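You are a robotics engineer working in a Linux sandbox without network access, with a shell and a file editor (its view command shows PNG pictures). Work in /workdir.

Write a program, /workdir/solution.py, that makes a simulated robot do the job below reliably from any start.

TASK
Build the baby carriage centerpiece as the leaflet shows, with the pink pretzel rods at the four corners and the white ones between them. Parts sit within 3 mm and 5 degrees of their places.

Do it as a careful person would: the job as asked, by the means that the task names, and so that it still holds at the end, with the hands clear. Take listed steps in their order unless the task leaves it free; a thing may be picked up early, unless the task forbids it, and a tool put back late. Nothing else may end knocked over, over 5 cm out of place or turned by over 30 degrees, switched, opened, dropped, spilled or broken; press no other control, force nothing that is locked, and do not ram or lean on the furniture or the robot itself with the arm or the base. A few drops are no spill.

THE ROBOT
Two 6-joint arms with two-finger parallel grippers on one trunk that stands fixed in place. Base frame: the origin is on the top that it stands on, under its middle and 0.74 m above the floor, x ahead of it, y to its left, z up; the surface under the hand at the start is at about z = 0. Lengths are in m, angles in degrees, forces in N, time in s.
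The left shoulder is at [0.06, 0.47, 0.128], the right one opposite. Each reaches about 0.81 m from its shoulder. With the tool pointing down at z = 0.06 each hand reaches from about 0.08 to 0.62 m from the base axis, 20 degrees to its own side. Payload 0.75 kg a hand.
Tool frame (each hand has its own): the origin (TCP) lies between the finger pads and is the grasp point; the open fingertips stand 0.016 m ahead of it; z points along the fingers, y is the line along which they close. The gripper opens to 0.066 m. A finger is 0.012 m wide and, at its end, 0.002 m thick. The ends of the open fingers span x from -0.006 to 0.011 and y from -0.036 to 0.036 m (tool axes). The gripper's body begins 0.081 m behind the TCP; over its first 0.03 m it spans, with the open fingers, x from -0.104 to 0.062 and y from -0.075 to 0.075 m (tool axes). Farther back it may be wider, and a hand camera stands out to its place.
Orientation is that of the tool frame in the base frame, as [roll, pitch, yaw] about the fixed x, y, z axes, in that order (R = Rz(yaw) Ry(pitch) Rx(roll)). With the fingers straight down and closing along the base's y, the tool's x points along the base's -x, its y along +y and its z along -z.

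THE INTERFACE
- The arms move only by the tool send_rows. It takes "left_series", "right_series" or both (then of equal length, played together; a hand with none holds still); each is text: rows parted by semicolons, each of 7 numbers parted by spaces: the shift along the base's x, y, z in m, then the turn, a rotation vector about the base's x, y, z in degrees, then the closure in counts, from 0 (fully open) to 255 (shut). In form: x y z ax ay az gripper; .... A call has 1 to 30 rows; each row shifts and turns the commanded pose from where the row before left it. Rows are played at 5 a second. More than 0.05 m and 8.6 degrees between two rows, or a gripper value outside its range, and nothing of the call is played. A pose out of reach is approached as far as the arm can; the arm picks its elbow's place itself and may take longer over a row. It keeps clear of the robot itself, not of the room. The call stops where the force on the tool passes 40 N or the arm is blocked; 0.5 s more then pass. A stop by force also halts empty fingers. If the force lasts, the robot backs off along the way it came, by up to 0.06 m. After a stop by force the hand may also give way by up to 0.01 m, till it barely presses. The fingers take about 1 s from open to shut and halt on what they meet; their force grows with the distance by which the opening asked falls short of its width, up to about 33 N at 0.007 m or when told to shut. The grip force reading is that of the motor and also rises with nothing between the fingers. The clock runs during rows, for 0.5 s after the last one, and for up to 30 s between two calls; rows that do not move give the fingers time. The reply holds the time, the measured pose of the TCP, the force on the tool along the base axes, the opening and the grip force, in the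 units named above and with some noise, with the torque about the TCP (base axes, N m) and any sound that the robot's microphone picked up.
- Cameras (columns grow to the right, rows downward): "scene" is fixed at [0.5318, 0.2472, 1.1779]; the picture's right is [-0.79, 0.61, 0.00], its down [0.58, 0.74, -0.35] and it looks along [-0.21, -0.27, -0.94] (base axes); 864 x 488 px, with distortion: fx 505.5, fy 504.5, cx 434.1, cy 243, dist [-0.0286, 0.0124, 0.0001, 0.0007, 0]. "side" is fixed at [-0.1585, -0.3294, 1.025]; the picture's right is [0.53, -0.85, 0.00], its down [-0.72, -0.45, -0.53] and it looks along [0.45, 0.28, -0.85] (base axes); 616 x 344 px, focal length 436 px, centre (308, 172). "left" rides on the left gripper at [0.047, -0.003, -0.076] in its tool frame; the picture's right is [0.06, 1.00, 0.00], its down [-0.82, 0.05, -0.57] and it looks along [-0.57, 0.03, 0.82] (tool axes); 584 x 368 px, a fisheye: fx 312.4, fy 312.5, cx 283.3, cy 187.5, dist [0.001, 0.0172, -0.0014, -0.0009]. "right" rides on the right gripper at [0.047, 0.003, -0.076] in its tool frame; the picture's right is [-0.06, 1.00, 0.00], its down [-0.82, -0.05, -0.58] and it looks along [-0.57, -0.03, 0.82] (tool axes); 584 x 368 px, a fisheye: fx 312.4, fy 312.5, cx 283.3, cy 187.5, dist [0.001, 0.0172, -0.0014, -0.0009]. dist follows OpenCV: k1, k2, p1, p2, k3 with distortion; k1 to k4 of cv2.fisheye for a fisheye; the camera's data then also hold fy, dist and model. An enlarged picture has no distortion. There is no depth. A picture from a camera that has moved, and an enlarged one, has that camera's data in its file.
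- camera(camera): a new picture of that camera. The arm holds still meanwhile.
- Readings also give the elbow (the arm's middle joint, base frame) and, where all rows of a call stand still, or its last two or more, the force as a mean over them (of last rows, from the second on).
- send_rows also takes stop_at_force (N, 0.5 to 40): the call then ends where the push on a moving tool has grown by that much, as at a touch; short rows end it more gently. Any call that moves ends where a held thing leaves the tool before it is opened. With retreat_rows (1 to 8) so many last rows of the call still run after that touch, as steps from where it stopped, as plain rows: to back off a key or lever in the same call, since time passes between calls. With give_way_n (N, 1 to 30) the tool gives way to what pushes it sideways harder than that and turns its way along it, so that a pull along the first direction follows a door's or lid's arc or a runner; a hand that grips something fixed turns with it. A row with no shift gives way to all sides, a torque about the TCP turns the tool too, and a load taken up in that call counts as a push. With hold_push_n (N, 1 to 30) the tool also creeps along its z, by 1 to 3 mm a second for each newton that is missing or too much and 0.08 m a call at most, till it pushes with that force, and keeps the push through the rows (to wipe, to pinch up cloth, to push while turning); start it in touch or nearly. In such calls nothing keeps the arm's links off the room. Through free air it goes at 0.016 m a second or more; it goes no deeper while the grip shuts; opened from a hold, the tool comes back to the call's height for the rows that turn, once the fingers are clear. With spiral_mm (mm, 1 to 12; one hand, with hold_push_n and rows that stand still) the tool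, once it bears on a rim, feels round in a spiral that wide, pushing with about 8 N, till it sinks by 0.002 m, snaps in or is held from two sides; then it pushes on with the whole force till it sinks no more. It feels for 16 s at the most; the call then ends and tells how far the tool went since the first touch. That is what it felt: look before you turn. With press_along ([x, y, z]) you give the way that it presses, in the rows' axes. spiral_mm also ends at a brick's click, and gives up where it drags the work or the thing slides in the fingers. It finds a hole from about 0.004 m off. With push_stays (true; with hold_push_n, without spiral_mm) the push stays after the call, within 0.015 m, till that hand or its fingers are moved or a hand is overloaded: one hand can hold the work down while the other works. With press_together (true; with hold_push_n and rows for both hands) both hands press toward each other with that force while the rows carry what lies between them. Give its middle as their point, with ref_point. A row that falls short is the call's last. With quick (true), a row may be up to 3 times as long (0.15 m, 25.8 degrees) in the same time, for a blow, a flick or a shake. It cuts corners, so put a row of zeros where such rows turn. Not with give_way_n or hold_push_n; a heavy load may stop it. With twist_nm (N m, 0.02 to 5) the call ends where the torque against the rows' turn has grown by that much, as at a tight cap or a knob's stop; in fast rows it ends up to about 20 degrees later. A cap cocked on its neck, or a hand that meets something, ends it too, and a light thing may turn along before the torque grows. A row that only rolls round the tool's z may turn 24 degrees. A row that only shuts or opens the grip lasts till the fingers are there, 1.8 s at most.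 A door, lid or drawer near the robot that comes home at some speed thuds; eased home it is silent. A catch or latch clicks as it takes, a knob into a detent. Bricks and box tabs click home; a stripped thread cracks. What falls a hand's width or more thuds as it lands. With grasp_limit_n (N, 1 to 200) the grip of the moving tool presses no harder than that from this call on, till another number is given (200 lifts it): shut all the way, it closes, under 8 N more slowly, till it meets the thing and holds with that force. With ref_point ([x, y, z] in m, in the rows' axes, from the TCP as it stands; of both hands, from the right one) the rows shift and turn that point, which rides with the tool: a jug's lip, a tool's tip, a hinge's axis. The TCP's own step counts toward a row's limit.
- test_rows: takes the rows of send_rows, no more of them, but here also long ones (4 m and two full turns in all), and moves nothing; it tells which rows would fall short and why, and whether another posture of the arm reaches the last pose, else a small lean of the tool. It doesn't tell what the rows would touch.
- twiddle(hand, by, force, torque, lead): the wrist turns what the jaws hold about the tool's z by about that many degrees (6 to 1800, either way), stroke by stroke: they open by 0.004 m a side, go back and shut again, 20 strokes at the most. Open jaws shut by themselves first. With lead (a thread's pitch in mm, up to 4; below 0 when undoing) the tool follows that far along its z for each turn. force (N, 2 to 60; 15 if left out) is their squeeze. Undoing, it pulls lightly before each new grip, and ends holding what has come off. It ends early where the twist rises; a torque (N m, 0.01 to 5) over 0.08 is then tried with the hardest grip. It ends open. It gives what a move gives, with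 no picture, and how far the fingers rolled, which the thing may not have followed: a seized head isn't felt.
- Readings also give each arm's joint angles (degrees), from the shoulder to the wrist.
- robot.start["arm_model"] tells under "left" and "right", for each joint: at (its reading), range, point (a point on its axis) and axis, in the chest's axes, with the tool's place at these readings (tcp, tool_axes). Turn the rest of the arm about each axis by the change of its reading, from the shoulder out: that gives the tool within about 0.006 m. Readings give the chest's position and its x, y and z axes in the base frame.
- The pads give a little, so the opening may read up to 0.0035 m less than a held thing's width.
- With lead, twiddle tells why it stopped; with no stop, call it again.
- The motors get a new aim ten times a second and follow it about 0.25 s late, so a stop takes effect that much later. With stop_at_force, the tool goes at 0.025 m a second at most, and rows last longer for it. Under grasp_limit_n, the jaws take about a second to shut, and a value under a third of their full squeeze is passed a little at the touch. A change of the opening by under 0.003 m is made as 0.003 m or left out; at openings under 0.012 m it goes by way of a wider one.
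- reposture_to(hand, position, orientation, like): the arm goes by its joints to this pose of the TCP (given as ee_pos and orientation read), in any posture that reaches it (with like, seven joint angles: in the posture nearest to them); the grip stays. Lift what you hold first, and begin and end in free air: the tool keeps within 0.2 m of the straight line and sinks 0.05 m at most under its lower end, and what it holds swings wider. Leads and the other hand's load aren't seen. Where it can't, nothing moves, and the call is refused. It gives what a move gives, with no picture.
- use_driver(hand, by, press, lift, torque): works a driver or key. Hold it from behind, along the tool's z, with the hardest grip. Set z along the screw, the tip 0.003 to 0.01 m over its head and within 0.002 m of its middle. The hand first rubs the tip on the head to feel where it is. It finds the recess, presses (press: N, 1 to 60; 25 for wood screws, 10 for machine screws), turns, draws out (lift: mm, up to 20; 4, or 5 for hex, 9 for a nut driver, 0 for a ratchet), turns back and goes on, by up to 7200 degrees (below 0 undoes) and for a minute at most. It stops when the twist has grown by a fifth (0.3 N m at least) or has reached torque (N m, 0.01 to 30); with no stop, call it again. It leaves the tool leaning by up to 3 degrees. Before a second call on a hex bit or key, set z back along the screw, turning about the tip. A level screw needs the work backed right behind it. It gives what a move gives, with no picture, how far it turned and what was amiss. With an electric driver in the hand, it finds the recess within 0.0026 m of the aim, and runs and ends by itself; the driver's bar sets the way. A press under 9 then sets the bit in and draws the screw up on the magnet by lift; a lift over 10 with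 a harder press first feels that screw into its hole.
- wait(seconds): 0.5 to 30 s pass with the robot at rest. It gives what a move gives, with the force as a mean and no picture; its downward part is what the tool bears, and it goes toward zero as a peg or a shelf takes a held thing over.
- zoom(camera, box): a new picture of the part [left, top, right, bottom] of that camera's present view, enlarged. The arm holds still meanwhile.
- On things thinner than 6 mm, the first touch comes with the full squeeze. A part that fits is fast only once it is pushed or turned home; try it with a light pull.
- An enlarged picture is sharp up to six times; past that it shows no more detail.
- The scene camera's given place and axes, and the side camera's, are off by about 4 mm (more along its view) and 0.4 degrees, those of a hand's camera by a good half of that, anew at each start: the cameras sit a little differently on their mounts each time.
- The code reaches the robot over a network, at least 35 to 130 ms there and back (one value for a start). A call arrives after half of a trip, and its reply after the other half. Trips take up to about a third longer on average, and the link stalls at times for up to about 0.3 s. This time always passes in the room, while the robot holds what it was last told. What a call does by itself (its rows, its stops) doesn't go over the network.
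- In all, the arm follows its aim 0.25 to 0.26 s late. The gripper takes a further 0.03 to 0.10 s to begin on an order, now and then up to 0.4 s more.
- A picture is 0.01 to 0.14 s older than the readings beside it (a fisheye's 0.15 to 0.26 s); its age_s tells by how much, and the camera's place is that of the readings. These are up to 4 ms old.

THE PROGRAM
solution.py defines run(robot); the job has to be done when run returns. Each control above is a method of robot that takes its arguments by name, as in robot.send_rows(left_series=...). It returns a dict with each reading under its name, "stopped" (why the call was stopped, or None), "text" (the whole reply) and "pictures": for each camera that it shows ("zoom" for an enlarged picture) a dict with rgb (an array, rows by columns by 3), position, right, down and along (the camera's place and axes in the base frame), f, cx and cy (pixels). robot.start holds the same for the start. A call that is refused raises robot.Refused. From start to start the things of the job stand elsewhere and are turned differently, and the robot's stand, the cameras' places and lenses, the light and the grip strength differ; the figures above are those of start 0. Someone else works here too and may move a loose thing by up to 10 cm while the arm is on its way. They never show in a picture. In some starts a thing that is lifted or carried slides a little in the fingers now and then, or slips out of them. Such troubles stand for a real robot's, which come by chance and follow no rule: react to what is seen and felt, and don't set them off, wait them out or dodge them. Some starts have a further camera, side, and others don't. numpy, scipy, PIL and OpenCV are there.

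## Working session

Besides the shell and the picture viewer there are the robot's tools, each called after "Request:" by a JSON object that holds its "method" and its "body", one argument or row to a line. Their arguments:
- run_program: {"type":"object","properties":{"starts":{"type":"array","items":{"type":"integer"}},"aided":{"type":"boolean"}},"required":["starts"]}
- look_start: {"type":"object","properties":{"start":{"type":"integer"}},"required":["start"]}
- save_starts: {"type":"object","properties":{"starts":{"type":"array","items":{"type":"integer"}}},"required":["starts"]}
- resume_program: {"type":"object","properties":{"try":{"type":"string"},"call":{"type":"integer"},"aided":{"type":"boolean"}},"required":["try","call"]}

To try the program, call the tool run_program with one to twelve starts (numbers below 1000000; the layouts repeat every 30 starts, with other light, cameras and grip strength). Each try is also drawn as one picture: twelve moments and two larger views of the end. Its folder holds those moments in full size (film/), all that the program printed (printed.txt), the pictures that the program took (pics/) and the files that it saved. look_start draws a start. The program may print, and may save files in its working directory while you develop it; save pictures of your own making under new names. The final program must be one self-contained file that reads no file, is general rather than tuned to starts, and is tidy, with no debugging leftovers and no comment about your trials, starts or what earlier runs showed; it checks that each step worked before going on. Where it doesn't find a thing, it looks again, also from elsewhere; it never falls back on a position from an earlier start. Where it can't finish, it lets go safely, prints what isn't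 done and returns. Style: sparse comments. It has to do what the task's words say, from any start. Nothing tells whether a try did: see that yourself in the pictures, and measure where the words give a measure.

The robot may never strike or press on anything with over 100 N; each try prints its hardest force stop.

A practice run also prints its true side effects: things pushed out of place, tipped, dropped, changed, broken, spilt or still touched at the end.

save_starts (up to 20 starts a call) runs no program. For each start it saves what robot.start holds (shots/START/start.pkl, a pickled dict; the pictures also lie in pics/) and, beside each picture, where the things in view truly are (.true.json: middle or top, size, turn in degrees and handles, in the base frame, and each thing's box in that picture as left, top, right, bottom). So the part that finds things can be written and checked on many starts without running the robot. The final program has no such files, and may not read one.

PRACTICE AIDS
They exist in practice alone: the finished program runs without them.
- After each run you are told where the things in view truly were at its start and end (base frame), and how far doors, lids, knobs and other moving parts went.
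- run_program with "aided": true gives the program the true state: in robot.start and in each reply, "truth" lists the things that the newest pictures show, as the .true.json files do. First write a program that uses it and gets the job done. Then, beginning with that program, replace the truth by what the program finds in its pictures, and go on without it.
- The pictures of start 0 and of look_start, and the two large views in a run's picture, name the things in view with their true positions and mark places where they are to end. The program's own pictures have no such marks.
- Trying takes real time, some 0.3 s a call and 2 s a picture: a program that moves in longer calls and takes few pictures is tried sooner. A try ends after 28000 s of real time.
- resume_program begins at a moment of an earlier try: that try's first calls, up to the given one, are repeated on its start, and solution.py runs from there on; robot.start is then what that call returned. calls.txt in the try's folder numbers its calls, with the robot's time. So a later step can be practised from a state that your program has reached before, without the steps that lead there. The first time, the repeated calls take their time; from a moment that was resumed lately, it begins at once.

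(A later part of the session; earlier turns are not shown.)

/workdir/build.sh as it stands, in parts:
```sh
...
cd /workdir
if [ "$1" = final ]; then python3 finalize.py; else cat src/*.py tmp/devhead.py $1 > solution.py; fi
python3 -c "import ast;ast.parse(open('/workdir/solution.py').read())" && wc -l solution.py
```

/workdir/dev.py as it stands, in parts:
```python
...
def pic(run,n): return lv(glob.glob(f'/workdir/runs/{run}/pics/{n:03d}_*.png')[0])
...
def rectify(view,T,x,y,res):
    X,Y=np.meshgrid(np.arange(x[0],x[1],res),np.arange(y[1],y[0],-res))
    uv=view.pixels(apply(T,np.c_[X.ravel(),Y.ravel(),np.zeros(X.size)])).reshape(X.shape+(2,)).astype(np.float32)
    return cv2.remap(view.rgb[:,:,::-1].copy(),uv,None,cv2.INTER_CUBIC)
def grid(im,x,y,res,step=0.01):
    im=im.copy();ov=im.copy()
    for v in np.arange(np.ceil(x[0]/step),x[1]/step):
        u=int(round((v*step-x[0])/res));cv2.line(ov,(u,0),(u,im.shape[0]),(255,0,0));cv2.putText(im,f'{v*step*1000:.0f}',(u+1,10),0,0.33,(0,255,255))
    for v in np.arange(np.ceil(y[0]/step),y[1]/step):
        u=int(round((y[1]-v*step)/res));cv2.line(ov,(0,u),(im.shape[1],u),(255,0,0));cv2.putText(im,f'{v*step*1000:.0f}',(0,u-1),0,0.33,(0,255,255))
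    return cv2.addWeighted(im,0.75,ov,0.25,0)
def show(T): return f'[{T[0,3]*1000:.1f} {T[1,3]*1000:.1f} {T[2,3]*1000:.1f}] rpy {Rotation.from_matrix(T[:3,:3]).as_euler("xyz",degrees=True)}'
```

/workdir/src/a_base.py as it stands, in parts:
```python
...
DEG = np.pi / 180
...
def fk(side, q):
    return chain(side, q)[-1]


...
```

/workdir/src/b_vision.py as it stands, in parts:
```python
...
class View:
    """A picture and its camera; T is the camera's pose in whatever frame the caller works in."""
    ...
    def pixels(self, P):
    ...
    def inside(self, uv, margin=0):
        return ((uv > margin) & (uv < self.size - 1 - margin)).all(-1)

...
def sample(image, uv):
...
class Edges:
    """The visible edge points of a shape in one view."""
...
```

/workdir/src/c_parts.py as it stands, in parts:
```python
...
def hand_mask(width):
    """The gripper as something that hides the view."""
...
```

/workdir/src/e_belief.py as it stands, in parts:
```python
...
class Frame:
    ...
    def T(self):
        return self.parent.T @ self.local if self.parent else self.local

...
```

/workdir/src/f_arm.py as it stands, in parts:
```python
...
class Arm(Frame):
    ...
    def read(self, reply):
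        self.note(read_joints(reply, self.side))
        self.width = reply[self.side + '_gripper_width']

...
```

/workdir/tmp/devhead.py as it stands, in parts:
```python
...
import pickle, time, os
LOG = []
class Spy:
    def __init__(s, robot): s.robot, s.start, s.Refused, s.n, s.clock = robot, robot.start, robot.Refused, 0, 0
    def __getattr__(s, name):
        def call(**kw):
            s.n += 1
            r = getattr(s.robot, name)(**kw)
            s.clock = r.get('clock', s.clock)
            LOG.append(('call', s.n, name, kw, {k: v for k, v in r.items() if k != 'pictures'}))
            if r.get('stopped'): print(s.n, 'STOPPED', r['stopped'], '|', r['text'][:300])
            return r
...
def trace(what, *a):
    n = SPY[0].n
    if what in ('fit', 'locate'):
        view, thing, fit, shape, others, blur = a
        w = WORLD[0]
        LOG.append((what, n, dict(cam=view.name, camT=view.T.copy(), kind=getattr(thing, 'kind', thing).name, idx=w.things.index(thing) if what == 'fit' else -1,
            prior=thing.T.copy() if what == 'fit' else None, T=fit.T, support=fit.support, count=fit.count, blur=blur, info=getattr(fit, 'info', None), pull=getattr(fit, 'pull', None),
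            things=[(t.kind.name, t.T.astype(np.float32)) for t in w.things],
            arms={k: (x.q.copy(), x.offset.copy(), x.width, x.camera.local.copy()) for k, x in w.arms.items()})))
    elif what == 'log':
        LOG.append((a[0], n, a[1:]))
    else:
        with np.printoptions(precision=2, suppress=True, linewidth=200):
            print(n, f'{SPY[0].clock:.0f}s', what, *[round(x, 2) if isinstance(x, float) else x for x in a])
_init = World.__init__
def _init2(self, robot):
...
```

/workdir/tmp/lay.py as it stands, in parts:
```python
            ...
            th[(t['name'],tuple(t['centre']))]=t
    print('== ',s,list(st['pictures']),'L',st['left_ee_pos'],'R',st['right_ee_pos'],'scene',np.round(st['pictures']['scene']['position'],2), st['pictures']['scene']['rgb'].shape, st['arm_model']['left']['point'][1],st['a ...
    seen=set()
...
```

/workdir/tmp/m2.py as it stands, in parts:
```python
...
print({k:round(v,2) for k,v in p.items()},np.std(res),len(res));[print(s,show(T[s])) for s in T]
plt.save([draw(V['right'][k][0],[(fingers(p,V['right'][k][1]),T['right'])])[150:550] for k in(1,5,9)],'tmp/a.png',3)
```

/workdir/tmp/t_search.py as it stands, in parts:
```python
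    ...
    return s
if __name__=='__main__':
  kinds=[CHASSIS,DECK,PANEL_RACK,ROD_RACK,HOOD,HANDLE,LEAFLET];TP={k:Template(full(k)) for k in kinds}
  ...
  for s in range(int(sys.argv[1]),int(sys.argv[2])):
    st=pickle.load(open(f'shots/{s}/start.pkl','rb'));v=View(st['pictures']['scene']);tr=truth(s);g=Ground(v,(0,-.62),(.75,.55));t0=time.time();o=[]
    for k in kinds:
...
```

Request:
{"method": "run_program", "body": {
  "starts": [1,6,13]
}}

```text
start 1: the program ran to its end; ended at 354 s after 244 calls; force stops 13, the hardest at 50 N; side effects: none; picture: runs/007_start1/film.png
truly, at the start (base frame, m): carriage chassis middle [0.33, -0.035, 0.056], turned -113.0 degrees; long side panel middle [0.353, 0.279, 0.035], turned -115.0 degrees; short end panel middle [0.327, 0.347, 0.035], turned -115.0 degrees; long side panel middle [0.4, 0.257, 0.035], turned -115.0 degrees; short end panel middle [0.284, 0.256, 0.035], turned -115.0 degrees; carriage wheel middle [0.239, 0.382, 0.035], turned -115.0 degrees; carriage wheel middle [0.2, 0.301, 0.035], turned -115.0 degrees; carriage wheel middle [0.279, 0.363, 0.035], turned -115.0 degrees; carriage wheel middle [0.241, 0.282, 0.035], turned -115.0 degrees; carriage deck middle [0.507, -0.308, 0.026], turned -7.0 degrees; carriage hood middle [0.299, -0.218, 0.03], turned -74.0 degrees; carriage handle middle [0.42, -0.427, 0.005], turned 7.0 degrees; heart sign middle [0.33, -0.333, 0.113], turned -91.0 degrees; pink pretzel rod middle [0.232, -0.302, 0.073], turned -91.0 degrees; white pretzel rod middle [0.276, -0.302, 0.073], turned -91.0 degrees; pink pretzel rod middle [0.275, -0.342, 0.073], turned -91.0 degrees
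truly, at the end (base frame, m): carriage chassis middle [0.33, -0.035, 0.056], turned -113.0 degrees; long side panel middle [0.353, 0.279, 0.035], turned -115.0 degrees; short end panel middle [0.327, 0.347, 0.035], turned -115.0 degrees; long side panel middle [0.4, 0.257, 0.035], turned -115.0 degrees; short end panel middle [0.284, 0.256, 0.035], turned -115.0 degrees; carriage wheel middle [0.239, 0.382, 0.035], turned -115.0 degrees; carriage wheel middle [0.2, 0.301, 0.035], turned -115.0 degrees; carriage wheel middle [0.279, 0.363, 0.035], turned -115.0 degrees; carriage wheel middle [0.241, 0.282, 0.035], turned -115.0 degrees; carriage deck middle [0.507, -0.308, 0.026], turned -7.0 degrees; carriage hood middle [0.299, -0.218, 0.03], turned -74.0 degrees; carriage handle middle [0.42, -0.427, 0.005], turned 7.0 degrees; heart sign middle [0.33, -0.333, 0.113], turned -91.0 degrees; pink pretzel rod middle [0.232, -0.302, 0.073], turned -91.0 degrees; white pretzel rod middle [0.276, -0.302, 0.073], turned -91.0 degrees; pink pretzel rod middle [0.275, -0.342, 0.073], turned -91.0 degrees
ock: 342.3
left_ee_pos: [0.3674, 0.4914, 0.07]
left_orientation: [141.9, -65.6, -115.7]
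left_wrist_force: [4.0, 0.1, 3.7]
left_moment: [0.41, -0.7, 0.11]
left_gripper_width: 0.0659
left_grip_force: 0.0
left_joint angles: [-11.4, 42.4, 0.0, 83.2, 14.0, 124.3, 27.6]
left_elbow: [0.3011, 0.5189, 0.31
231 342s cal left panel rack [True, None, None, True] [ 0.42 -1.41  0.15 -0.32 -1.47 -2.69]
234 STOPPED stopped in row 7 (left hand): the force on the tool passed its limit at 40 N (the readings are from after the stop); the commanded pose is now the measured one | clock: 346.4
left_ee_pos: [0.3788, 0.4543, 0.0649]
left_orientation: [120.2, -53.6, -79.1]
left_wrist_force: [-8.0, -3.5, 2.9]
left_moment: [0.68, -0.45, 0.47]
left_gripper_width: 0.0659
left_grip_force: 0.0
left_joint angles: [-11.5, 42.5, 0.0, 85.5, 27.3, 120.1, 54.7]
left_elbow: [0.3011, 0.5189, 
236 346s cal left chassis [None, None, True, None] [ 0.73 -1.4   0.5  -1.46 -3.36 -5.28]
237 STOPPED stopped in row 2 (left hand): the force on the tool passed its limit at 40 N (the readings are from after the stop); the commanded pose is now the measured one | clock: 348.0
left_ee_pos: [0.3827, 0.4526, 0.0553]
left_orientation: [121.2, -48.9, -81.2]
left_wrist_force: [-0.1, 0.2, 2.4]
left_moment: [0.64, -0.69, -0.14]
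left_gripper_width: 0.0659
left_grip_force: 0.0
left_joint angles: [-10.1, 43.3, 0.0, 84.1, 25.0, 118.6, 57.6]
left_elbow: [0.3049, 0.5141, 
239 STOPPED stopped in row 4 (left hand): the force on the tool passed its limit at 44 N (the readings are from after the stop); the commanded pose is now the measured one | clock: 350.2
left_ee_pos: [0.3825, 0.465, 0.0521]
left_orientation: [123.9, -48.4, -92.4]
left_wrist_force: [8.8, 1.6, 1.5]
left_moment: [0.12, 0.0, -0.15]
left_gripper_width: 0.0659
left_grip_force: 0.1
left_joint angles: [-8.3, 44.5, 0.0, 81.1, 17.4, 120.8, 51.5]
left_elbow: [0.3099, 0.506, 0.3]
r
241 350s cal left panel rack [True, None, None, True] [-0.55 -1.33 -0.93 -0.71 -2.31 -4.12]
244 STOPPED stopped in row 5 (left hand): the force on the tool passed its limit at 40 N (the readings are from after the stop); the commanded pose is now the measured one | clock: 353.9
left_ee_pos: [0.3952, 0.4447, 0.0419]
left_orientation: [116.6, -37.2, -73.6]
left_wrist_force: [6.2, 1.2, 4.6]
left_moment: [0.3, -0.55, 0.4]
left_gripper_width: 0.065
left_grip_force: 0.1
left_joint angles: [-8.9, 46.1, 0.0, 80.8, 25.8, 117.9, 71.5]
left_elbow: [0.3139, 0.5101, 0.2932
real 425s cpu 37s calls 244

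start 6: the program ran to its end; ended at 382 s after 254 calls; force stops 7, the hardest at 54 N; side effects: wc rack is still touched; wc end0 is still touched; picture: runs/007_start6/film.png
truly, at the start (base frame, m): carriage chassis middle [0.36, 0.048, 0.056], turned -90.0 degrees; long side panel middle [0.367, 0.284, 0.035], turned -89.0 degrees; short end panel middle [0.314, 0.333, 0.035], turned -89.0 degrees; long side panel middle [0.419, 0.285, 0.035], turned -89.0 degrees; short end panel middle [0.316, 0.233, 0.035], turned -89.0 degrees; carriage wheel middle [0.22, 0.326, 0.035], turned -89.0 degrees; carriage wheel middle [0.221, 0.236, 0.035], turned -89.0 degrees; carriage wheel middle [0.264, 0.327, 0.035], turned -89.0 degrees; carriage wheel middle [0.266, 0.237, 0.035], turned -89.0 degrees; carriage deck middle [0.509, -0.325, 0.026], turned -96.0 degrees; carriage hood middle [0.335, -0.144, 0.03], turned -59.0 degrees; carriage handle middle [0.362, -0.496, 0.005], turned 71.0 degrees; heart sign middle [0.308, -0.36, 0.113], turned -87.0 degrees; pink pretzel rod middle [0.208, -0.335, 0.073], turned -87.0 degrees; white pretzel rod middle [0.252, -0.333, 0.073], turned -87.0 degrees; pink pretzel rod middle [0.254, -0.373, 0.073], turned -87.0 degrees
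truly, at the end (base frame, m): carriage chassis middle [0.354, 0.044, 0.056], turned -85.0 degrees; long side panel middle [0.257, 0.281, 0.035], turned -74.0 degrees; short end panel middle [0.193, 0.315, 0.035], turned -74.0 degrees; long side panel middle [0.312, 0.298, 0.035], turned -74.0 degrees; short end panel middle [0.221, 0.219, 0.035], turned -74.0 degrees; carriage wheel middle [0.106, 0.285, 0.036], turned -74.0 degrees; carriage wheel middle [0.131, 0.199, 0.036], turned -74.0 degrees; carriage wheel middle [0.149, 0.298, 0.036], turned -74.0 degrees; carriage wheel middle [0.174, 0.211, 0.036], turned -74.0 degrees; carriage deck middle [0.508, -0.322, 0.026], turned -96.0 degrees; carriage hood middle [0.335, -0.144, 0.03], turned -59.0 degrees; carriage handle middle [0.362, -0.496, 0.005], turned 71.0 degrees; heart sign middle [0.308, -0.36, 0.113], turned -87.0 degrees; pink pretzel rod middle [0.208, -0.335, 0.073], turned -87.0 degrees; white pretzel rod middle [0.252, -0.333, 0.073], turned -87.0 degrees; pink pretzel rod middle [0.254, -0.373, 0.073], turned -87.0 degrees
.66 -0.2   0.23  1.5   0.15  1.73]
158 219s cal left panel rack [True, True, None, True] [-0.63 -1.3  -0.14  2.13  0.84  1.6 ]
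163 227s cal left chassis [True, True, True, True] [-0.36 -0.32  0.59  1.09 -0.11  2.3 ]
168 236s cal left panel rack [True, None, None, True] [-1.93 -1.21  1.72  2.2  -0.74 -0.18]
171 STOPPED stopped in row 28 (left hand): the arm was blocked (upper arm on something outside); the commanded pose is now the measured one | clock: 244.7
left_ee_pos: [0.284, 0.2276, 0.1779]
left_orientation: [144.3, 40.9, 117.3]
left_wrist_force: [1.2, 1.8, -2.3]
left_moment: [-0.12, -0.04, -0.28]
left_gripper_width: 0.066
left_grip_force: 0.2
left_joint angles: [70.4, -22.1, 0.0, 137.3, -60.7, 48.1, 57.6]
left_elbow: [0.0409, 0.5239, 0
173 245s cal left chassis [True, True, None, True] [-0.69  0.06 -0.07  1.22  0.48  2.2 ]
175 STOPPED stopped in row 2 (left hand): the arm was blocked (upper arm on something outside); the commanded pose is now the measured one | clock: 247.0
left_ee_pos: [0.2916, 0.2426, 0.1713]
left_orientation: [141.5, 38.5, 116.1]
left_wrist_force: [3.8, 6.2, -4.2]
left_moment: [-0.16, -0.05, -0.22]
left_gripper_width: 0.066
left_grip_force: 0.0
left_joint angles: [68.4, -22.3, 0.0, 138.9, -61.9, 48.3, 55.8]
left_elbow: [0.038, 0.5249, 0
179 256s cal left panel rack [True, True, True, True] [-0.41 -0.36  0.54  1.32 -0.11  2.29]
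184 260s cal left chassis [True, True, True, True] [-0.37 -0.26  0.46  1.25 -0.01  2.25]
190 269s cal left panel rack [True, None, None, True] [-0.55  0.03  0.16  1.35  0.08  2.1 ]
196 282s cal left chassis [True, False, False, True] [ 2.01 -2.22  3.06  0.79 -4.61  7.33]
201 291s cal left panel rack [True, False, False, True] [ 2.81 -0.22 -0.23  1.54 -2.59  5.1 ]
207 302s cal left chassis [True, False, None, True] [ 1.93  3.02 -2.8   3.49  3.1   5.64]
213 313s cal left panel rack [True, None, None, True] [ 2.28  3.41 -3.08  1.67  0.49  4.79]
220 330s cal left chassis [True, False, False, True] [ 0.84 -0.55  0.54  0.22 -0.79  7.83]
226 344s cal left panel rack [True, False, None, True] [ 1.32  2.66 -2.59  1.42  0.04  4.06]
232 353s cal left chassis [True, False, None, True] [ 2.61  0.69 -1.22 -0.54  0.18  7.28]
238 362s cal left panel rack [True, False, None, True] [-1.15  2.42 -2.99  0.69 -0.93  2.24]
244 369s cal left chassis [True, False, None, False] [ 1.25  2.68 -1.22  1.33  0.2   8.59]
250 376s cal left panel rack [True, None, None, True] [ 0.47  2.26 -3.16  0.9   0.74  2.39]
real 476s cpu 36s calls 254

start 13: the program ran to its end; ended at 316 s after 244 calls; force stops 12, the hardest at 53 N; side effects: none; picture: runs/007_start13/film.png
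truly, at the start (base frame, m): carriage chassis middle [0.215, -0.028, 0.056], turned 175.0 degrees; long side panel middle [0.381, 0.24, 0.035], turned -112.0 degrees; short end panel middle [0.351, 0.306, 0.035], turned -112.0 degrees; long side panel middle [0.43, 0.221, 0.035], turned -112.0 degrees; short end panel middle [0.314, 0.213, 0.035], turned -112.0 degrees; carriage wheel middle [0.261, 0.336, 0.035], turned -112.0 degrees; carriage wheel middle [0.228, 0.253, 0.035], turned -112.0 degrees; carriage wheel middle [0.303, 0.32, 0.035], turned -112.0 degrees; carriage wheel middle [0.27, 0.236, 0.035], turned -112.0 degrees; carriage deck middle [0.507, -0.33, 0.026], turned 14.0 degrees; carriage hood middle [0.384, -0.115, 0.03], turned -85.0 degrees; carriage handle middle [0.211, -0.434, 0.019], turned 97.0 degrees; heart sign middle [0.344, -0.326, 0.113], turned -96.0 degrees; pink pretzel rod middle [0.249, -0.286, 0.073], turned -96.0 degrees; white pretzel rod middle [0.293, -0.29, 0.073], turned -96.0 degrees; pink pretzel rod middle [0.289, -0.33, 0.073], turned -96.0 degrees
truly, at the end (base frame, m): carriage chassis middle [0.215, -0.028, 0.056], turned 175.0 degrees; long side panel middle [0.381, 0.24, 0.035], turned -112.0 degrees; short end panel middle [0.351, 0.306, 0.035], turned -112.0 degrees; long side panel middle [0.43, 0.221, 0.035], turned -112.0 degrees; short end panel middle [0.314, 0.213, 0.035], turned -112.0 degrees; carriage wheel middle [0.261, 0.336, 0.035], turned -112.0 degrees; carriage wheel middle [0.228, 0.253, 0.035], turned -112.0 degrees; carriage wheel middle [0.303, 0.32, 0.035], turned -112.0 degrees; carriage wheel middle [0.27, 0.236, 0.035], turned -112.0 degrees; carriage deck middle [0.507, -0.33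, 0.026], turned 14.0 degrees; carriage hood middle [0.384, -0.115, 0.03], turned -85.0 degrees; carriage handle middle [0.211, -0.434, 0.019], turned 97.0 degrees; heart sign middle [0.344, -0.326, 0.113], turned -96.0 degrees; pink pretzel rod middle [0.249, -0.286, 0.073], turned -96.0 degrees; white pretzel rod middle [0.293, -0.29, 0.073], turned -96.0 degrees; pink pretzel rod middle [0.289, -0.33, 0.073], turned -96.0 degrees
PPED stopped in row 2 (left hand): the arm was blocked; the commanded pose is now the measured one | clock: 303.7
left_ee_pos: [0.2268, 0.4914, 0.3847]
left_orientation: [-152.9, 7.3, -163.4]
left_wrist_force: [0.8, 2.6, 8.4]
left_moment: [-0.14, 0.19, -0.19]
left_gripper_width: 0.0661
left_grip_force: 0.1
left_joint angles: [-40.6, -31.3, 0.0, 92.3, 32.3, 120.1, -9.6]
left_elbow: [-0.0198, 0.4019,
229 STOPPED stopped in row 2 (left hand): the arm was blocked (hand on something outside); the commanded pose is now the measured one | clock: 304.8
left_ee_pos: [0.2257, 0.4897, 0.3854]
left_orientation: [-152.6, 8.0, -165.3]
left_wrist_force: [-0.5, 0.6, 2.3]
left_moment: [-0.17, 0.19, -0.27]
left_gripper_width: 0.0661
left_grip_force: 0.1
left_joint angles: [-40.7, -31.3, 0.0, 92.2, 32.8, 120.5, -11.3]
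left_elbow: [-0.02, 0.4009,
231 305s cal left panel rack [True, None, False, True] [-0.43  0.04 -0.35  0.38  2.5  -0.05]
234 STOPPED stopped in row 3 (left hand): the force on the tool passed its limit at 43 N (the readings are from after the stop); the commanded pose is now the measured one | clock: 308.3
left_ee_pos: [0.2191, 0.5014, 0.3654]
left_orientation: [-160.9, 11.2, -172.6]
left_wrist_force: [3.8, 2.2, 8.2]
left_moment: [0.15, 0.28, -0.02]
left_gripper_width: 0.0661
left_grip_force: 0.0
left_joint angles: [-38.7, -34.0, 0.0, 96.1, 24.8, 116.5, -21.7]
left_elbow: [-0.0329, 0.3961
236 308s cal left chassis [True, True, True, True] [ 0.13  0.2  -0.23  0.4   2.63  0.4 ]
239 STOPPED stopped in row 2 (left hand): the force on the tool passed its limit at 47 N (the readings are from after the stop); the commanded pose is now the measured one | clock: 311.9
left_ee_pos: [0.2385, 0.5006, 0.3892]
left_orientation: [-160.0, 12.2, -169.7]
left_wrist_force: [0.7, -0.6, 9.8]
left_moment: [0.37, 0.17, 0.13]
left_gripper_width: 0.0661
left_grip_force: 0.0
left_joint angles: [-35.4, -30.3, 0.0, 89.1, 26.1, 116.6, -14.5]
left_elbow: [-0.022, 0.412, 
241 312s cal left panel rack [True, None, True, True] [ 0.22  0.13 -0.36  0.29  2.84  0.44]
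244 STOPPED stopped in row 3 (left hand): the arm was blocked; the commanded pose is now the measured one | clock: 315.8
left_ee_pos: [0.2363, 0.4884, 0.4163]
left_orientation: [-152.6, 12.2, -170.4]
left_wrist_force: [0.5, -21.5, -20.5]
left_moment: [-0.3, -0.25, -0.29]
left_gripper_width: 0.0661
left_grip_force: 0.1
left_joint angles: [-39.7, -27.8, 0.0, 83.6, 36.0, 123.0, -12.8]
left_elbow: [-0.007, 0.
real 407s cpu 36s calls 244
```

```bash
cd /workdir && python3 - <<'EOF'
s=open('tmp/devhead.py').read()
s=s.replace("LOG = []\n","LOG = []; OUT = open('trace.txt', 'w', buffering=1)\n").replace("print(s.n, 'STOPPED', r['stopped'], '|', r['text'][:300])","print(s.n, 'STOPPED', r['stopped'][:90], file=OUT)").replace("for x in a])\n","for x in a], file=OUT)\n")
open('tmp/devhead.py','w').write(s)
EOF
for s in 1 6 13; do echo == $s; grep -E "survey" runs/007_start$s/printed.txt | awk '{printf "%s %s %s %s; ", $4,$5,$6,$7}'; echo; grep -A7 -m1 STOPPED runs/007_start$s/printed.txt | grep -E "STOP|joint|pos" | cut -c1-150;  grep STOPPED runs/007_start$s/printed.txt | awk '{printf "%s%s ", $1,$7}'; echo; done; grep " cal right" runs/007_start1/printed.txt | cut -c1-110 | head -12
cat > tmp/m3.py <<'EOF'
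from dev import *
for s in(1,6,13):
    L=pickle.load(open(f'runs/007_start{s}/log.pkl','rb'))
    n=next(e[1] for e in L if e[0]=='call' and e[4].get('stopped'))
    for e in [e for e in L if e[0]=='arm' and n-2<=e[1]<=n]: print(s,e[1],e[3]/DEG,e[4]/DEG,e[5]/DEG,show(fk(e[2],e[4])))
EOF
./py tmp/m3.py
```

```text
== 1
scene chassis 0.83 ; scene panel rack 0.79; scene rod rack 0.67; scene deck 0.24 ; scene leaflet 0.89 ; scene hood 0.31 ; scene handle 0.35 ; side deck 0.9 ; side hood 0.29 ; side handle 0.84 ; scene hood 0.81 ; 
26 STOPPED stopped in row 8 (left hand): the arm was blocked (upper arm on something outside); the commanded pose is now the measured one | clock: 28.
left_ee_pos: [0.1587, 0.4363, 0.2899]
left_joint angles: [19.1, -53.0, 0.0, 117.3, -0.1, 104.8, 0.9]
26(left 178(left 183(left 188(left 199(left 204(left 209(left 214(left 219(left 224(left 229(left 234(left 237(left 239(left 244(left 
== 6
scene chassis 0.83 ; scene panel rack 0.79; scene rod rack 0.69; scene deck 0.25 ; scene leaflet 0.6 ; scene hood 0.41 ; scene handle 0.29 ; side deck 0.91 ; side hood 0.4 ; side handle 0.42 ; scene hood 0.78 ; scene handle 0.74 ; 
29 STOPPED stopped in row 8 (left hand): the arm was blocked (upper arm on something outside); the commanded pose is now the measured one | clock: 34.
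left_ee_pos: [0.1599, 0.4405, 0.2901]
left_joint angles: [17.3, -52.8, 0.0, 117.2, -0.4, 105.1, -0.2]
29(left 62(right 122(right 127(right 132(right 143(right 146(right 148(right 171(left 175(left 
== 13
scene chassis 0.79 ; scene panel rack 0.52; scene rod rack 0.28; scene deck 0.33 ; scene leaflet 0.52 ; scene hood 0.51 ; scene handle 0.34 ; side rod rack 0.73; side deck 0.88 ; side handle 0.4 ; scene handle 0.57 ; 
34 STOPPED stopped in row 8 (left hand): the arm was blocked (upper arm on something outside); the commanded pose is now the measured one | clock: 32.
left_ee_pos: [0.1557, 0.4311, 0.2903]
left_joint angles: [21.9, -52.9, 0.0, 117.2, 0.1, 105.3, -0.2]
34(left 153(left 158(left 163(left 168(left 173(left 178(left 189(left 194(left 199(left 202(left 204(left 209(left 214(left 219(left 224(left 227(left 228(left 229(left 234(left 239(left 244(left 
32 40s cal right deck [True, None, True, True] [ 0.11 -1.56  2.8   0.83 -2.78  0.84]
37 48s cal right rod rack [True, True, None, True] [ 0.88 -0.94  0.75  0.93 -1.56  1.  ]
42 55s cal right chassis [True, True, True, True] [ 0.92 -0.66  0.77  0.47 -2.2   1.2 ]
49 73s cal right hood [True, True, True, True] [ 1.16  0.25  0.15  0.86 -1.45  1.36]
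56 93s cal right handle [True, None, None, True] [-0.23 -0.84  1.03  0.35 -1.88 -0.02]
62 107s cal right rod rack [True, True, True, True] [-0.17 -0.55 -0.06  0.79 -1.13  0.02]
67 114s cal right chassis [True, True, True, True] [ 0.38 -0.61  0.79  0.7  -2.1   1.  ]
72 122s cal right deck [True, True, True, True] [-0.09 -0.57  1.06  0.53 -2.39  0.02]
77 130s cal right rod rack [True, True, None, True] [-0.36 -0.06 -0.28  0.49 -0.96  0.21]
82 138s cal right chassis [True, True, True, True] [ 0.13 -0.35  0.65  0.65 -2.12  0.65]
88 150s cal right hood [True, True, None, True] [ 0.71  0.25 -0.15  0.42 -1.73  1.21]
95 169s cal right handle [True, True, True, True] [ 0.8  -0.18 -0.33 -0.18 -1.37  1.11]
1 26 [ 14.9  -54.54 117.91   0.07 104.77   0.01] [-19.09 -53.   117.31   0.12 104.8   -0.87] [-60.04 -49.98 115.     0.02 105.02  -0.03] [158.7 436.3 289.9] rpy [-179.95   10.89  161.83]
6 29 [ 15.92 -54.17 117.8   -0.21 105.08   0.97] [-17.28 -52.77 117.17   0.44 105.09   0.22] [-59.98 -49.98 115.    -0.01 105.02   0.01] [159.9 440.5 290.1] rpy [179.56  10.52 162.62]
13 34 [ 16.35 -54.7  117.85  -0.28 104.86   1.37] [-21.91 -52.89 117.15  -0.11 105.25   0.18] [-59.9  -50.01 115.01  -0.06 105.     0.06] [155.7 431.1 290.3] rpy [-179.94   10.49  157.88]
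```

```bash
cd /workdir && cat > rv.py <<'EOF'
"""./py rv.py RUN n1 n2 ... [s=scale c=cols]: overlays of the fits made on those pictures"""
from dev import *
KINDS={k.name:k for k in globals().values() if isinstance(k,Kind)}
def load(run): return pickle.load(open(f'runs/{run}/log.pkl','rb'))
def overlay(run,L,n,size=584,raw=False):
    v=pic(run,n);fs=[e[2] for e in L if e[0] in('fit','locate') and e[1]==n];sc=size/v.size[0]
    im=cv2.resize(v.rgb[:,:,::-1].copy(),None,fx=sc,fy=sc,interpolation=cv2.INTER_AREA if sc<1 else cv2.INTER_CUBIC);txt=f'{n}'
    for k,f in enumerate(fs):
        v.T=f['camT'];col=[(255,0,0),(0,200,0),(0,0,255),(255,0,255),(0,255,255)][k%5]
        txt+=f" {f['kind'][:7]} {f['support']:.2f}/{f['count']}"
        if raw: continue
        oth=[(KINDS[nm].shape,T.astype(float)) for j,(nm,T) in enumerate(f['things']) if j!=f['idx']]+[(hand_mask(a[2]),fk(s,a[0]+a[1])) for s,a in f['arms'].items()]
        for p in Edges(KINDS[f['kind']].shape,f['T'],v,oth,step=5/sc).uv: cv2.circle(im,tuple(int(x) for x in((p+.5)*sc-.5)*16),14,col,-1,cv2.LINE_AA,4)
    cv2.putText(im,txt,(3,14),0,.45,(0,0,0),3);cv2.putText(im,txt,(3,14),0,.45,(0,255,255),1)
    return im
def tile(ims,cols,path='tmp/a.png'):
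    h=max(i.shape[0] for i in ims);w=max(i.shape[1] for i in ims);rows=[]
    for r in range(0,len(ims),cols):
        h=max(i.shape[0] for i in ims[r:r+cols]);row=np.zeros((h,w*min(cols,len(ims)),3),np.uint8)
        for k,i in enumerate(ims[r:r+cols]): row[:i.shape[0],k*w:k*w+i.shape[1]]=i
        rows.append(row)
    cv2.imwrite(path,np.vstack(rows))
if __name__=='__main__':
    if os.path.exists('tmp/a.png'): os.remove('tmp/a.png')
    o=dict(a.split('=') for a in sys.argv[1:] if '=' in a);ims=[]
    for a in sys.argv[1:]:
        if 'start' in a: run=a;L=load(run)
        elif '=' not in a: ims.append(overlay(run,L,int(a),int(o.get('s',500)),'raw' in o))
    tile(ims,int(o.get('c',3)))
EOF
grep survey runs/007_start13/printed.txt | head -8; ls runs/007_start13/pics | grep png | head -32 | tr '\n' ' '; ./py rv.py 007_start13 5 7 8 9 13 14 s=560
```

```text
6 10s survey scene chassis 0.79
10 10s survey scene panel rack 0.52
14 10s survey scene rod rack 0.28
16 10s survey scene deck 0.33
20 10s survey scene leaflet 0.52
22 10s survey scene hood 0.51
26 10s survey scene handle 0.34
29 10s survey side rod rack 0.73
000_left.png 000_right.png 000_scene.png 000_side.png 006_scene.png 007_zoom.png 008_zoom.png 009_zoom.png 010_zoom.png 011_zoom.png 012_zoom.png 014_zoom.png 015_zoom.png 016_zoom.png 017_zoom.png 018_zoom.png 019_zoom.png 021_zoom.png 022_zoom.png 023_zoom.png 024_zoom.png 025_zoom.png 026_zoom.png 027_zoom.png 028_zoom.png 029_zoom.png 030_side.png 031_zoom.png 032_zoom.png 034_zoom.png 035_zoom.png 036_zoom.png Traceback (most recent call last):
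  File "/workdir/rv.py", line 28, in <module>
    elif '=' not in a: ims.append(overlay(run,L,int(a),int(o.get('s',500)),'raw' in o))
                                  ~~~~~~~^^^^^^^^^^^^^^^^^^^^^^^^^^^^^^^^^^^^^^^^^^^^^
  File "/workdir/rv.py", line 6, in overlay
    v=pic(run,n);fs=[e[2] for e in L if e[0] in('fit','locate') and e[1]==n];sc=size/v.size[0]
  File "/workdir/dev.py", line 16, in pic
    def pic(run,n): return lv(glob.glob(f'/workdir/runs/{run}/pics/{n:03d}_*.png')[0])
                              ~~~~~~~~~~~~~~~~~~~~~~~~~~~~~~~~~~~~~~~~~~~~~~~~~~~~^^^
IndexError: list index out of range
```

View /workdir/tmp/a.png

```text
The path /workdir/tmp/a.png does not exist. Please provide a valid path.
```

```bash
cd /workdir && head -20 runs/007_start13/calls.txt | cut -c1-90 | tail -9; python3 - <<'EOF'
s=open('rv.py').read()
s=s.replace("def overlay(run,L,n,size=584,raw=False):\n    v=pic(run,n);","""def picn(run,L,n):
    fs=sorted((f for f in glob.glob(f'runs/{run}/pics/*.png') if not os.path.basename(f).startswith('000')),key=lambda f:int(os.path.basename(f).split('_')[0]))
    ns=[e[1] for e in L if e[0]=='call' and e[2] in('camera','zoom')]
    return lv(fs[len(fs)-len(ns)+ns.index(n)])
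def overlay(run,L,n,size=584,raw=False):
    v=picn(run,L,n);""")
open('rv.py','w').write(s)
EOF
./py rv.py 007_start13 5 7 8 11 15 21 s=560
```

```text
12 15.8 s zoom
13 16.1 s zoom
14 16.4 s zoom
15 17.4 s zoom
16 17.8 s zoom
17 21.8 s zoom
18 22.0 s zoom
19 22.1 s zoom
20 22.3 s zoom
```

View /workdir/tmp/a.png

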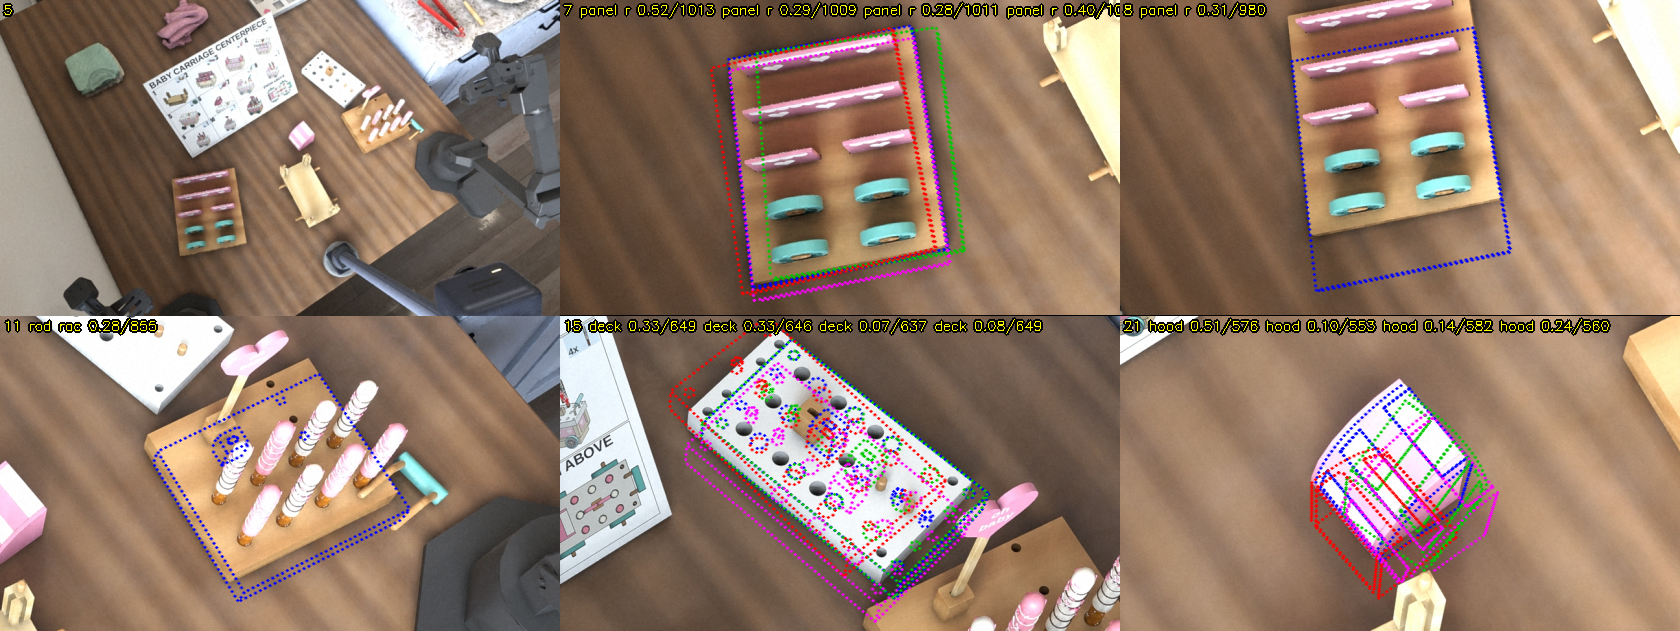

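```bash
cd /workdir && cat > tmp/m3.py <<'EOF'
from rv import *
ims=[]
X,Y,res=(-.35,1.0),(-.85,.85),.004
for s in(0,1,2,5,9,11,13,18):
    v=View(pickle.load(open(f'shots/{s}/start.pkl','rb'))['pictures']['scene'])
    im=grid(rectify(v,np.eye(4),X,Y,res),X,Y,res,.1);cv2.putText(im,str(s),(150,40),0,.8,(0,255,0),2);ims.append(im)
tile(ims,4)
L=load('007_start13');print([(e[1],round(e[2]['support'],2)) for e in L if e[0]=='fit' and e[2]['kind']=='handle'])
for e in load('007_start6'):
    if e[0]=='call' and e[4].get('stopped') and e[1] in(62,122,143): print(e[1],e[4]['stopped'][:80],e[4]['right_ee_pos'],e[4]['right_elbow'],e[4]['right_orientation'])
for s,n in((1,178),(13,153)):
  for e in load(f'007_start{s}'):
    if e[0]=='call' and e[1]==n: print(e[1],e[4]['stopped'][:80],e[4]['left_ee_pos'],e[4]['left_elbow'],e[4]['left_orientation'])
EOF
./py tmp/m3.py
```

```text
[(38, 0.56), (62, 0.56), (100, 0.27), (137, 0.26)]
62 stopped in row 2 (right hand): the force on the tool passed its limit at 43 N (t [0.3797, -0.5078, 0.103] [0.142, -0.4829, 0.4222] [-179.4, 10.6, -22.3]
122 stopped in row 2 (right hand): the force on the tool passed its limit at 40 N (t [0.4273, -0.512, 0.0513] [0.3312, -0.4691, 0.2701] [174.5, -63.7, -159.3]
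143 stopped in row 4 (right hand): the force on the tool passed its limit at 47 N (t [0.4517, -0.531, 0.0123] [0.3181, -0.4719, 0.2921] [176.9, -45.6, -152.5]
178 stopped in row 2 (left hand): the force on the tool passed its limit at 40 N (th [0.4364, 0.503, 0.1627] [0.2731, 0.5022, 0.3461] [168.0, -42.1, -144.1]
153 stopped in row 22 (left hand): the arm was blocked (upper arm on something outsi [0.3331, 0.3422, 0.234] [-0.032, 0.5479, 0.4089] [142.1, 23.6, 111.6]
```

View /workdir/tmp/a.png

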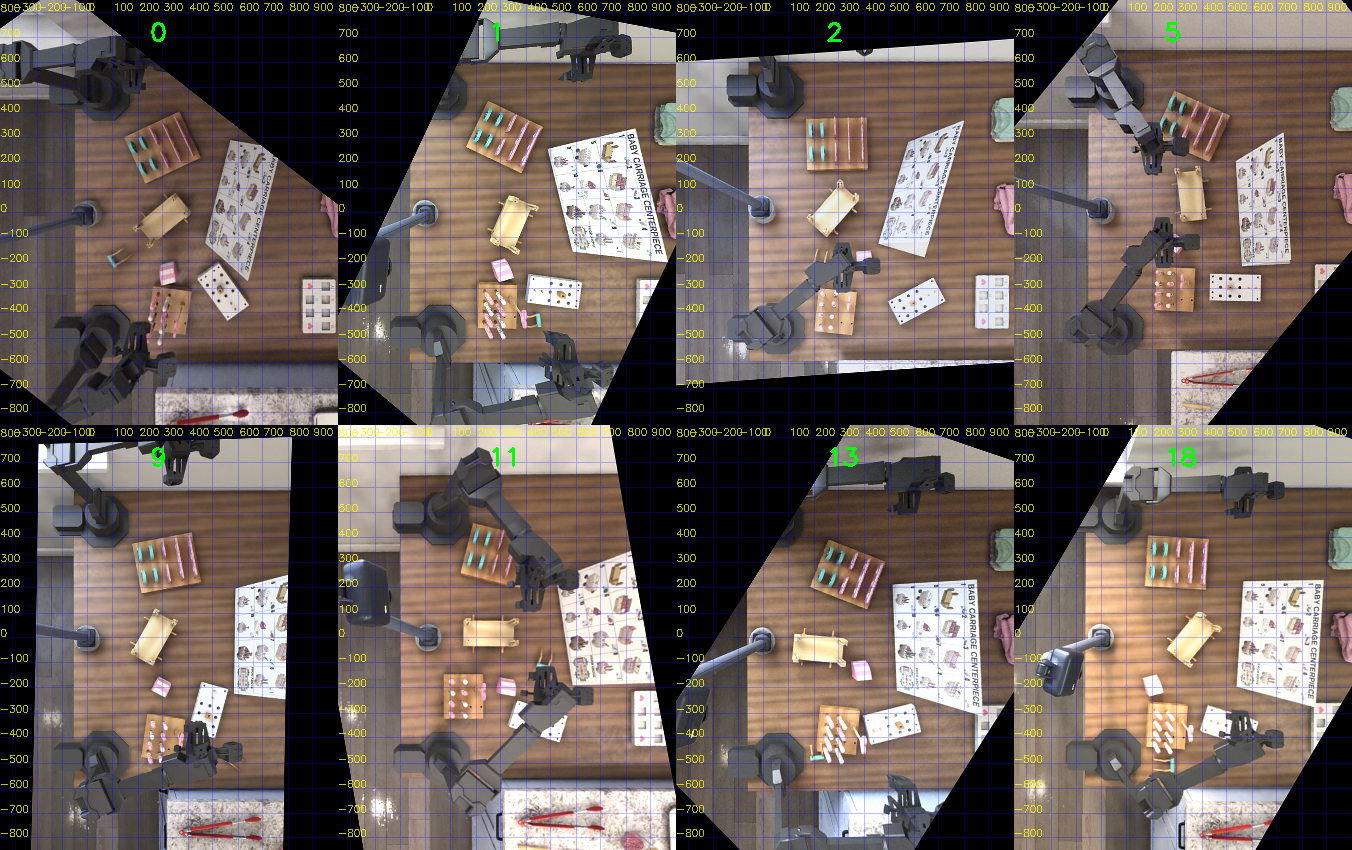

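```bash
cd /workdir && cat > tmp/m3.py <<'EOF'
from rv import *
def edges(v,sign):
    xs=np.arange(.28,.95,.01);ys=sign*np.arange(.45,.78,.002)
    X,Y=np.meshgrid(xs,ys);uv=v.pixels(np.c_[X.ravel(),Y.ravel(),0*X.ravel()]).reshape(X.shape+(2,));ok=v.inside(uv,2)
    c=sample(v.rgb.astype(np.float32),uv);wood=(np.log(c[...,0]+10)-np.log(c[...,2]+10))
    d=np.where(ok[:-4]&ok[4:],wood[:-4]-wood[4:],np.nan);n=np.isfinite(d).sum(1)
    s=np.nansum(np.clip(d,-.2,.2),1)/(n+8);i=s.argmax();return f'{ys[i+2]:.3f}({s[i]:.2f},{n[i]})'
for s in range(20):
    st=pickle.load(open(f'shots/{s}/start.pkl','rb'));o=[]
    for nm in('scene','side'):
        v=View(st['pictures'][nm]);o.append(f'{nm} y{v.T[1,3]:.2f} z{v.T[2,3]:.2f} {edges(v,1)} {edges(v,-1)}')
    print(s,*o,st['left_ee_pos'][1],st['right_ee_pos'][1])
L=load('007_start13');tile([overlay('007_start13',L,n,500,True) for n in(38,62)]+[overlay('007_start6',load('007_start6'),60,500,True)],3)
EOF
./py tmp/m3.py
```

```text
0 scene y0.25 z1.18 0.566(0.05,3) -0.596(0.16,67) side y-0.33 z1.02 0.598(0.18,60) -0.600(0.16,67) 0.4708 -0.288
1 scene y0.14 z1.13 0.596(0.16,67) -0.596(0.12,49) side y-1.19 z1.35 0.578(0.15,67) -0.492(0.16,67) 0.4708 -0.3556
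2 scene y-0.41 z1.56 0.602(0.18,67) -0.588(0.17,67) side y-0.97 z1.24 0.594(0.18,67) -0.518(0.13,67) 0.4699 -0.2726
3 scene y-0.00 z1.13 0.596(0.18,61) -0.608(0.10,67) side y0.57 z1.25 0.604(0.18,62) -0.588(0.16,67) 0.4696 -0.2878
4 scene y0.05 z1.15 0.648(0.15,53) -0.546(0.14,57) side y-0.82 z0.69 0.646(0.12,67) -0.454(0.00,0) 0.4698 -0.1903
5 scene y-0.29 z1.50 0.650(0.18,67) -0.546(0.17,38) side y-1.67 z1.44 0.660(0.11,67) -0.486(0.07,67) 0.1121 -0.1679
6 scene y-0.03 z1.14 0.608(0.18,67) -0.594(0.17,46) side y-0.90 z0.71 0.610(0.12,67) -0.470(0.17,51) 0.0559 -0.2026
7 scene y0.09 z1.20 0.482(0.01,12) -0.598(0.14,67) side y-0.51 z0.79 0.594(0.18,67) -0.596(0.17,67) 0.4707 -0.34
8 scene y0.18 z1.14 0.578(0.16,67) -0.616(0.09,53) side y-1.14 z1.47 0.588(0.18,67) -0.502(0.14,67) 0.4702 -0.2913
9 scene y-0.11 z1.28 0.586(0.17,53) -0.606(0.17,50) side y-0.87 z1.19 0.584(0.18,67) -0.538(0.15,67) 0.47 -0.328
10 scene y0.27 z1.15 0.650(0.10,51) -0.534(0.12,67) side y-0.41 z1.03 0.650(0.18,67) -0.544(0.16,66) 0.4701 -0.2632
11 scene y-0.12 z1.20 0.654(0.16,48) -0.558(0.17,67) side y-1.08 z0.91 0.626(0.14,67) -0.534(0.11,21) 0.1088 -0.1918
12 scene y-0.05 z1.48 0.586(0.16,67) -0.614(0.11,67) side y0.51 z1.03 0.596(0.13,15) -0.590(0.18,67) 0.4701 -0.3728
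13 scene y0.18 z1.17 0.590(0.13,67) -0.610(0.15,46) side y-1.00 z0.90 0.598(0.17,67) -0.480(0.14,67) 0.4698 -0.3968
14 scene y0.06 z1.22 0.592(0.16,67) -0.598(0.11,56) side y-0.88 z1.25 0.610(0.17,67) -0.526(0.16,67) 0.4696 -0.2918
15 scene y0.21 z1.50 0.576(0.13,16) -0.618(0.18,67) side y0.54 z1.01 0.588(0.16,36) -0.600(0.13,67) 0.0513 -0.1561
16 scene y0.12 z1.17 0.592(0.16,67) -0.600(0.09,37) side y0.42 z0.83 0.456(0.01,10) -0.604(0.17,61) 0.4695 -0.3058
17 scene y0.00 z1.21 0.592(0.14,52) -0.608(0.14,57) side y-0.65 z0.97 0.588(0.15,67) -0.562(0.17,48) 0.4694 -0.304
18 scene y0.14 z1.50 0.596(0.06,67) -0.596(0.14,47) side y0.51 z0.98 0.590(0.09,7) -0.596(0.16,67) 0.4695 -0.2722
19 scene y0.04 z1.12 0.594(0.14,61) -0.600(0.10,54) side y-1.63 z1.36 0.580(0.18,67) -0.546(0.06,67) 0.4711 -0.3446
```

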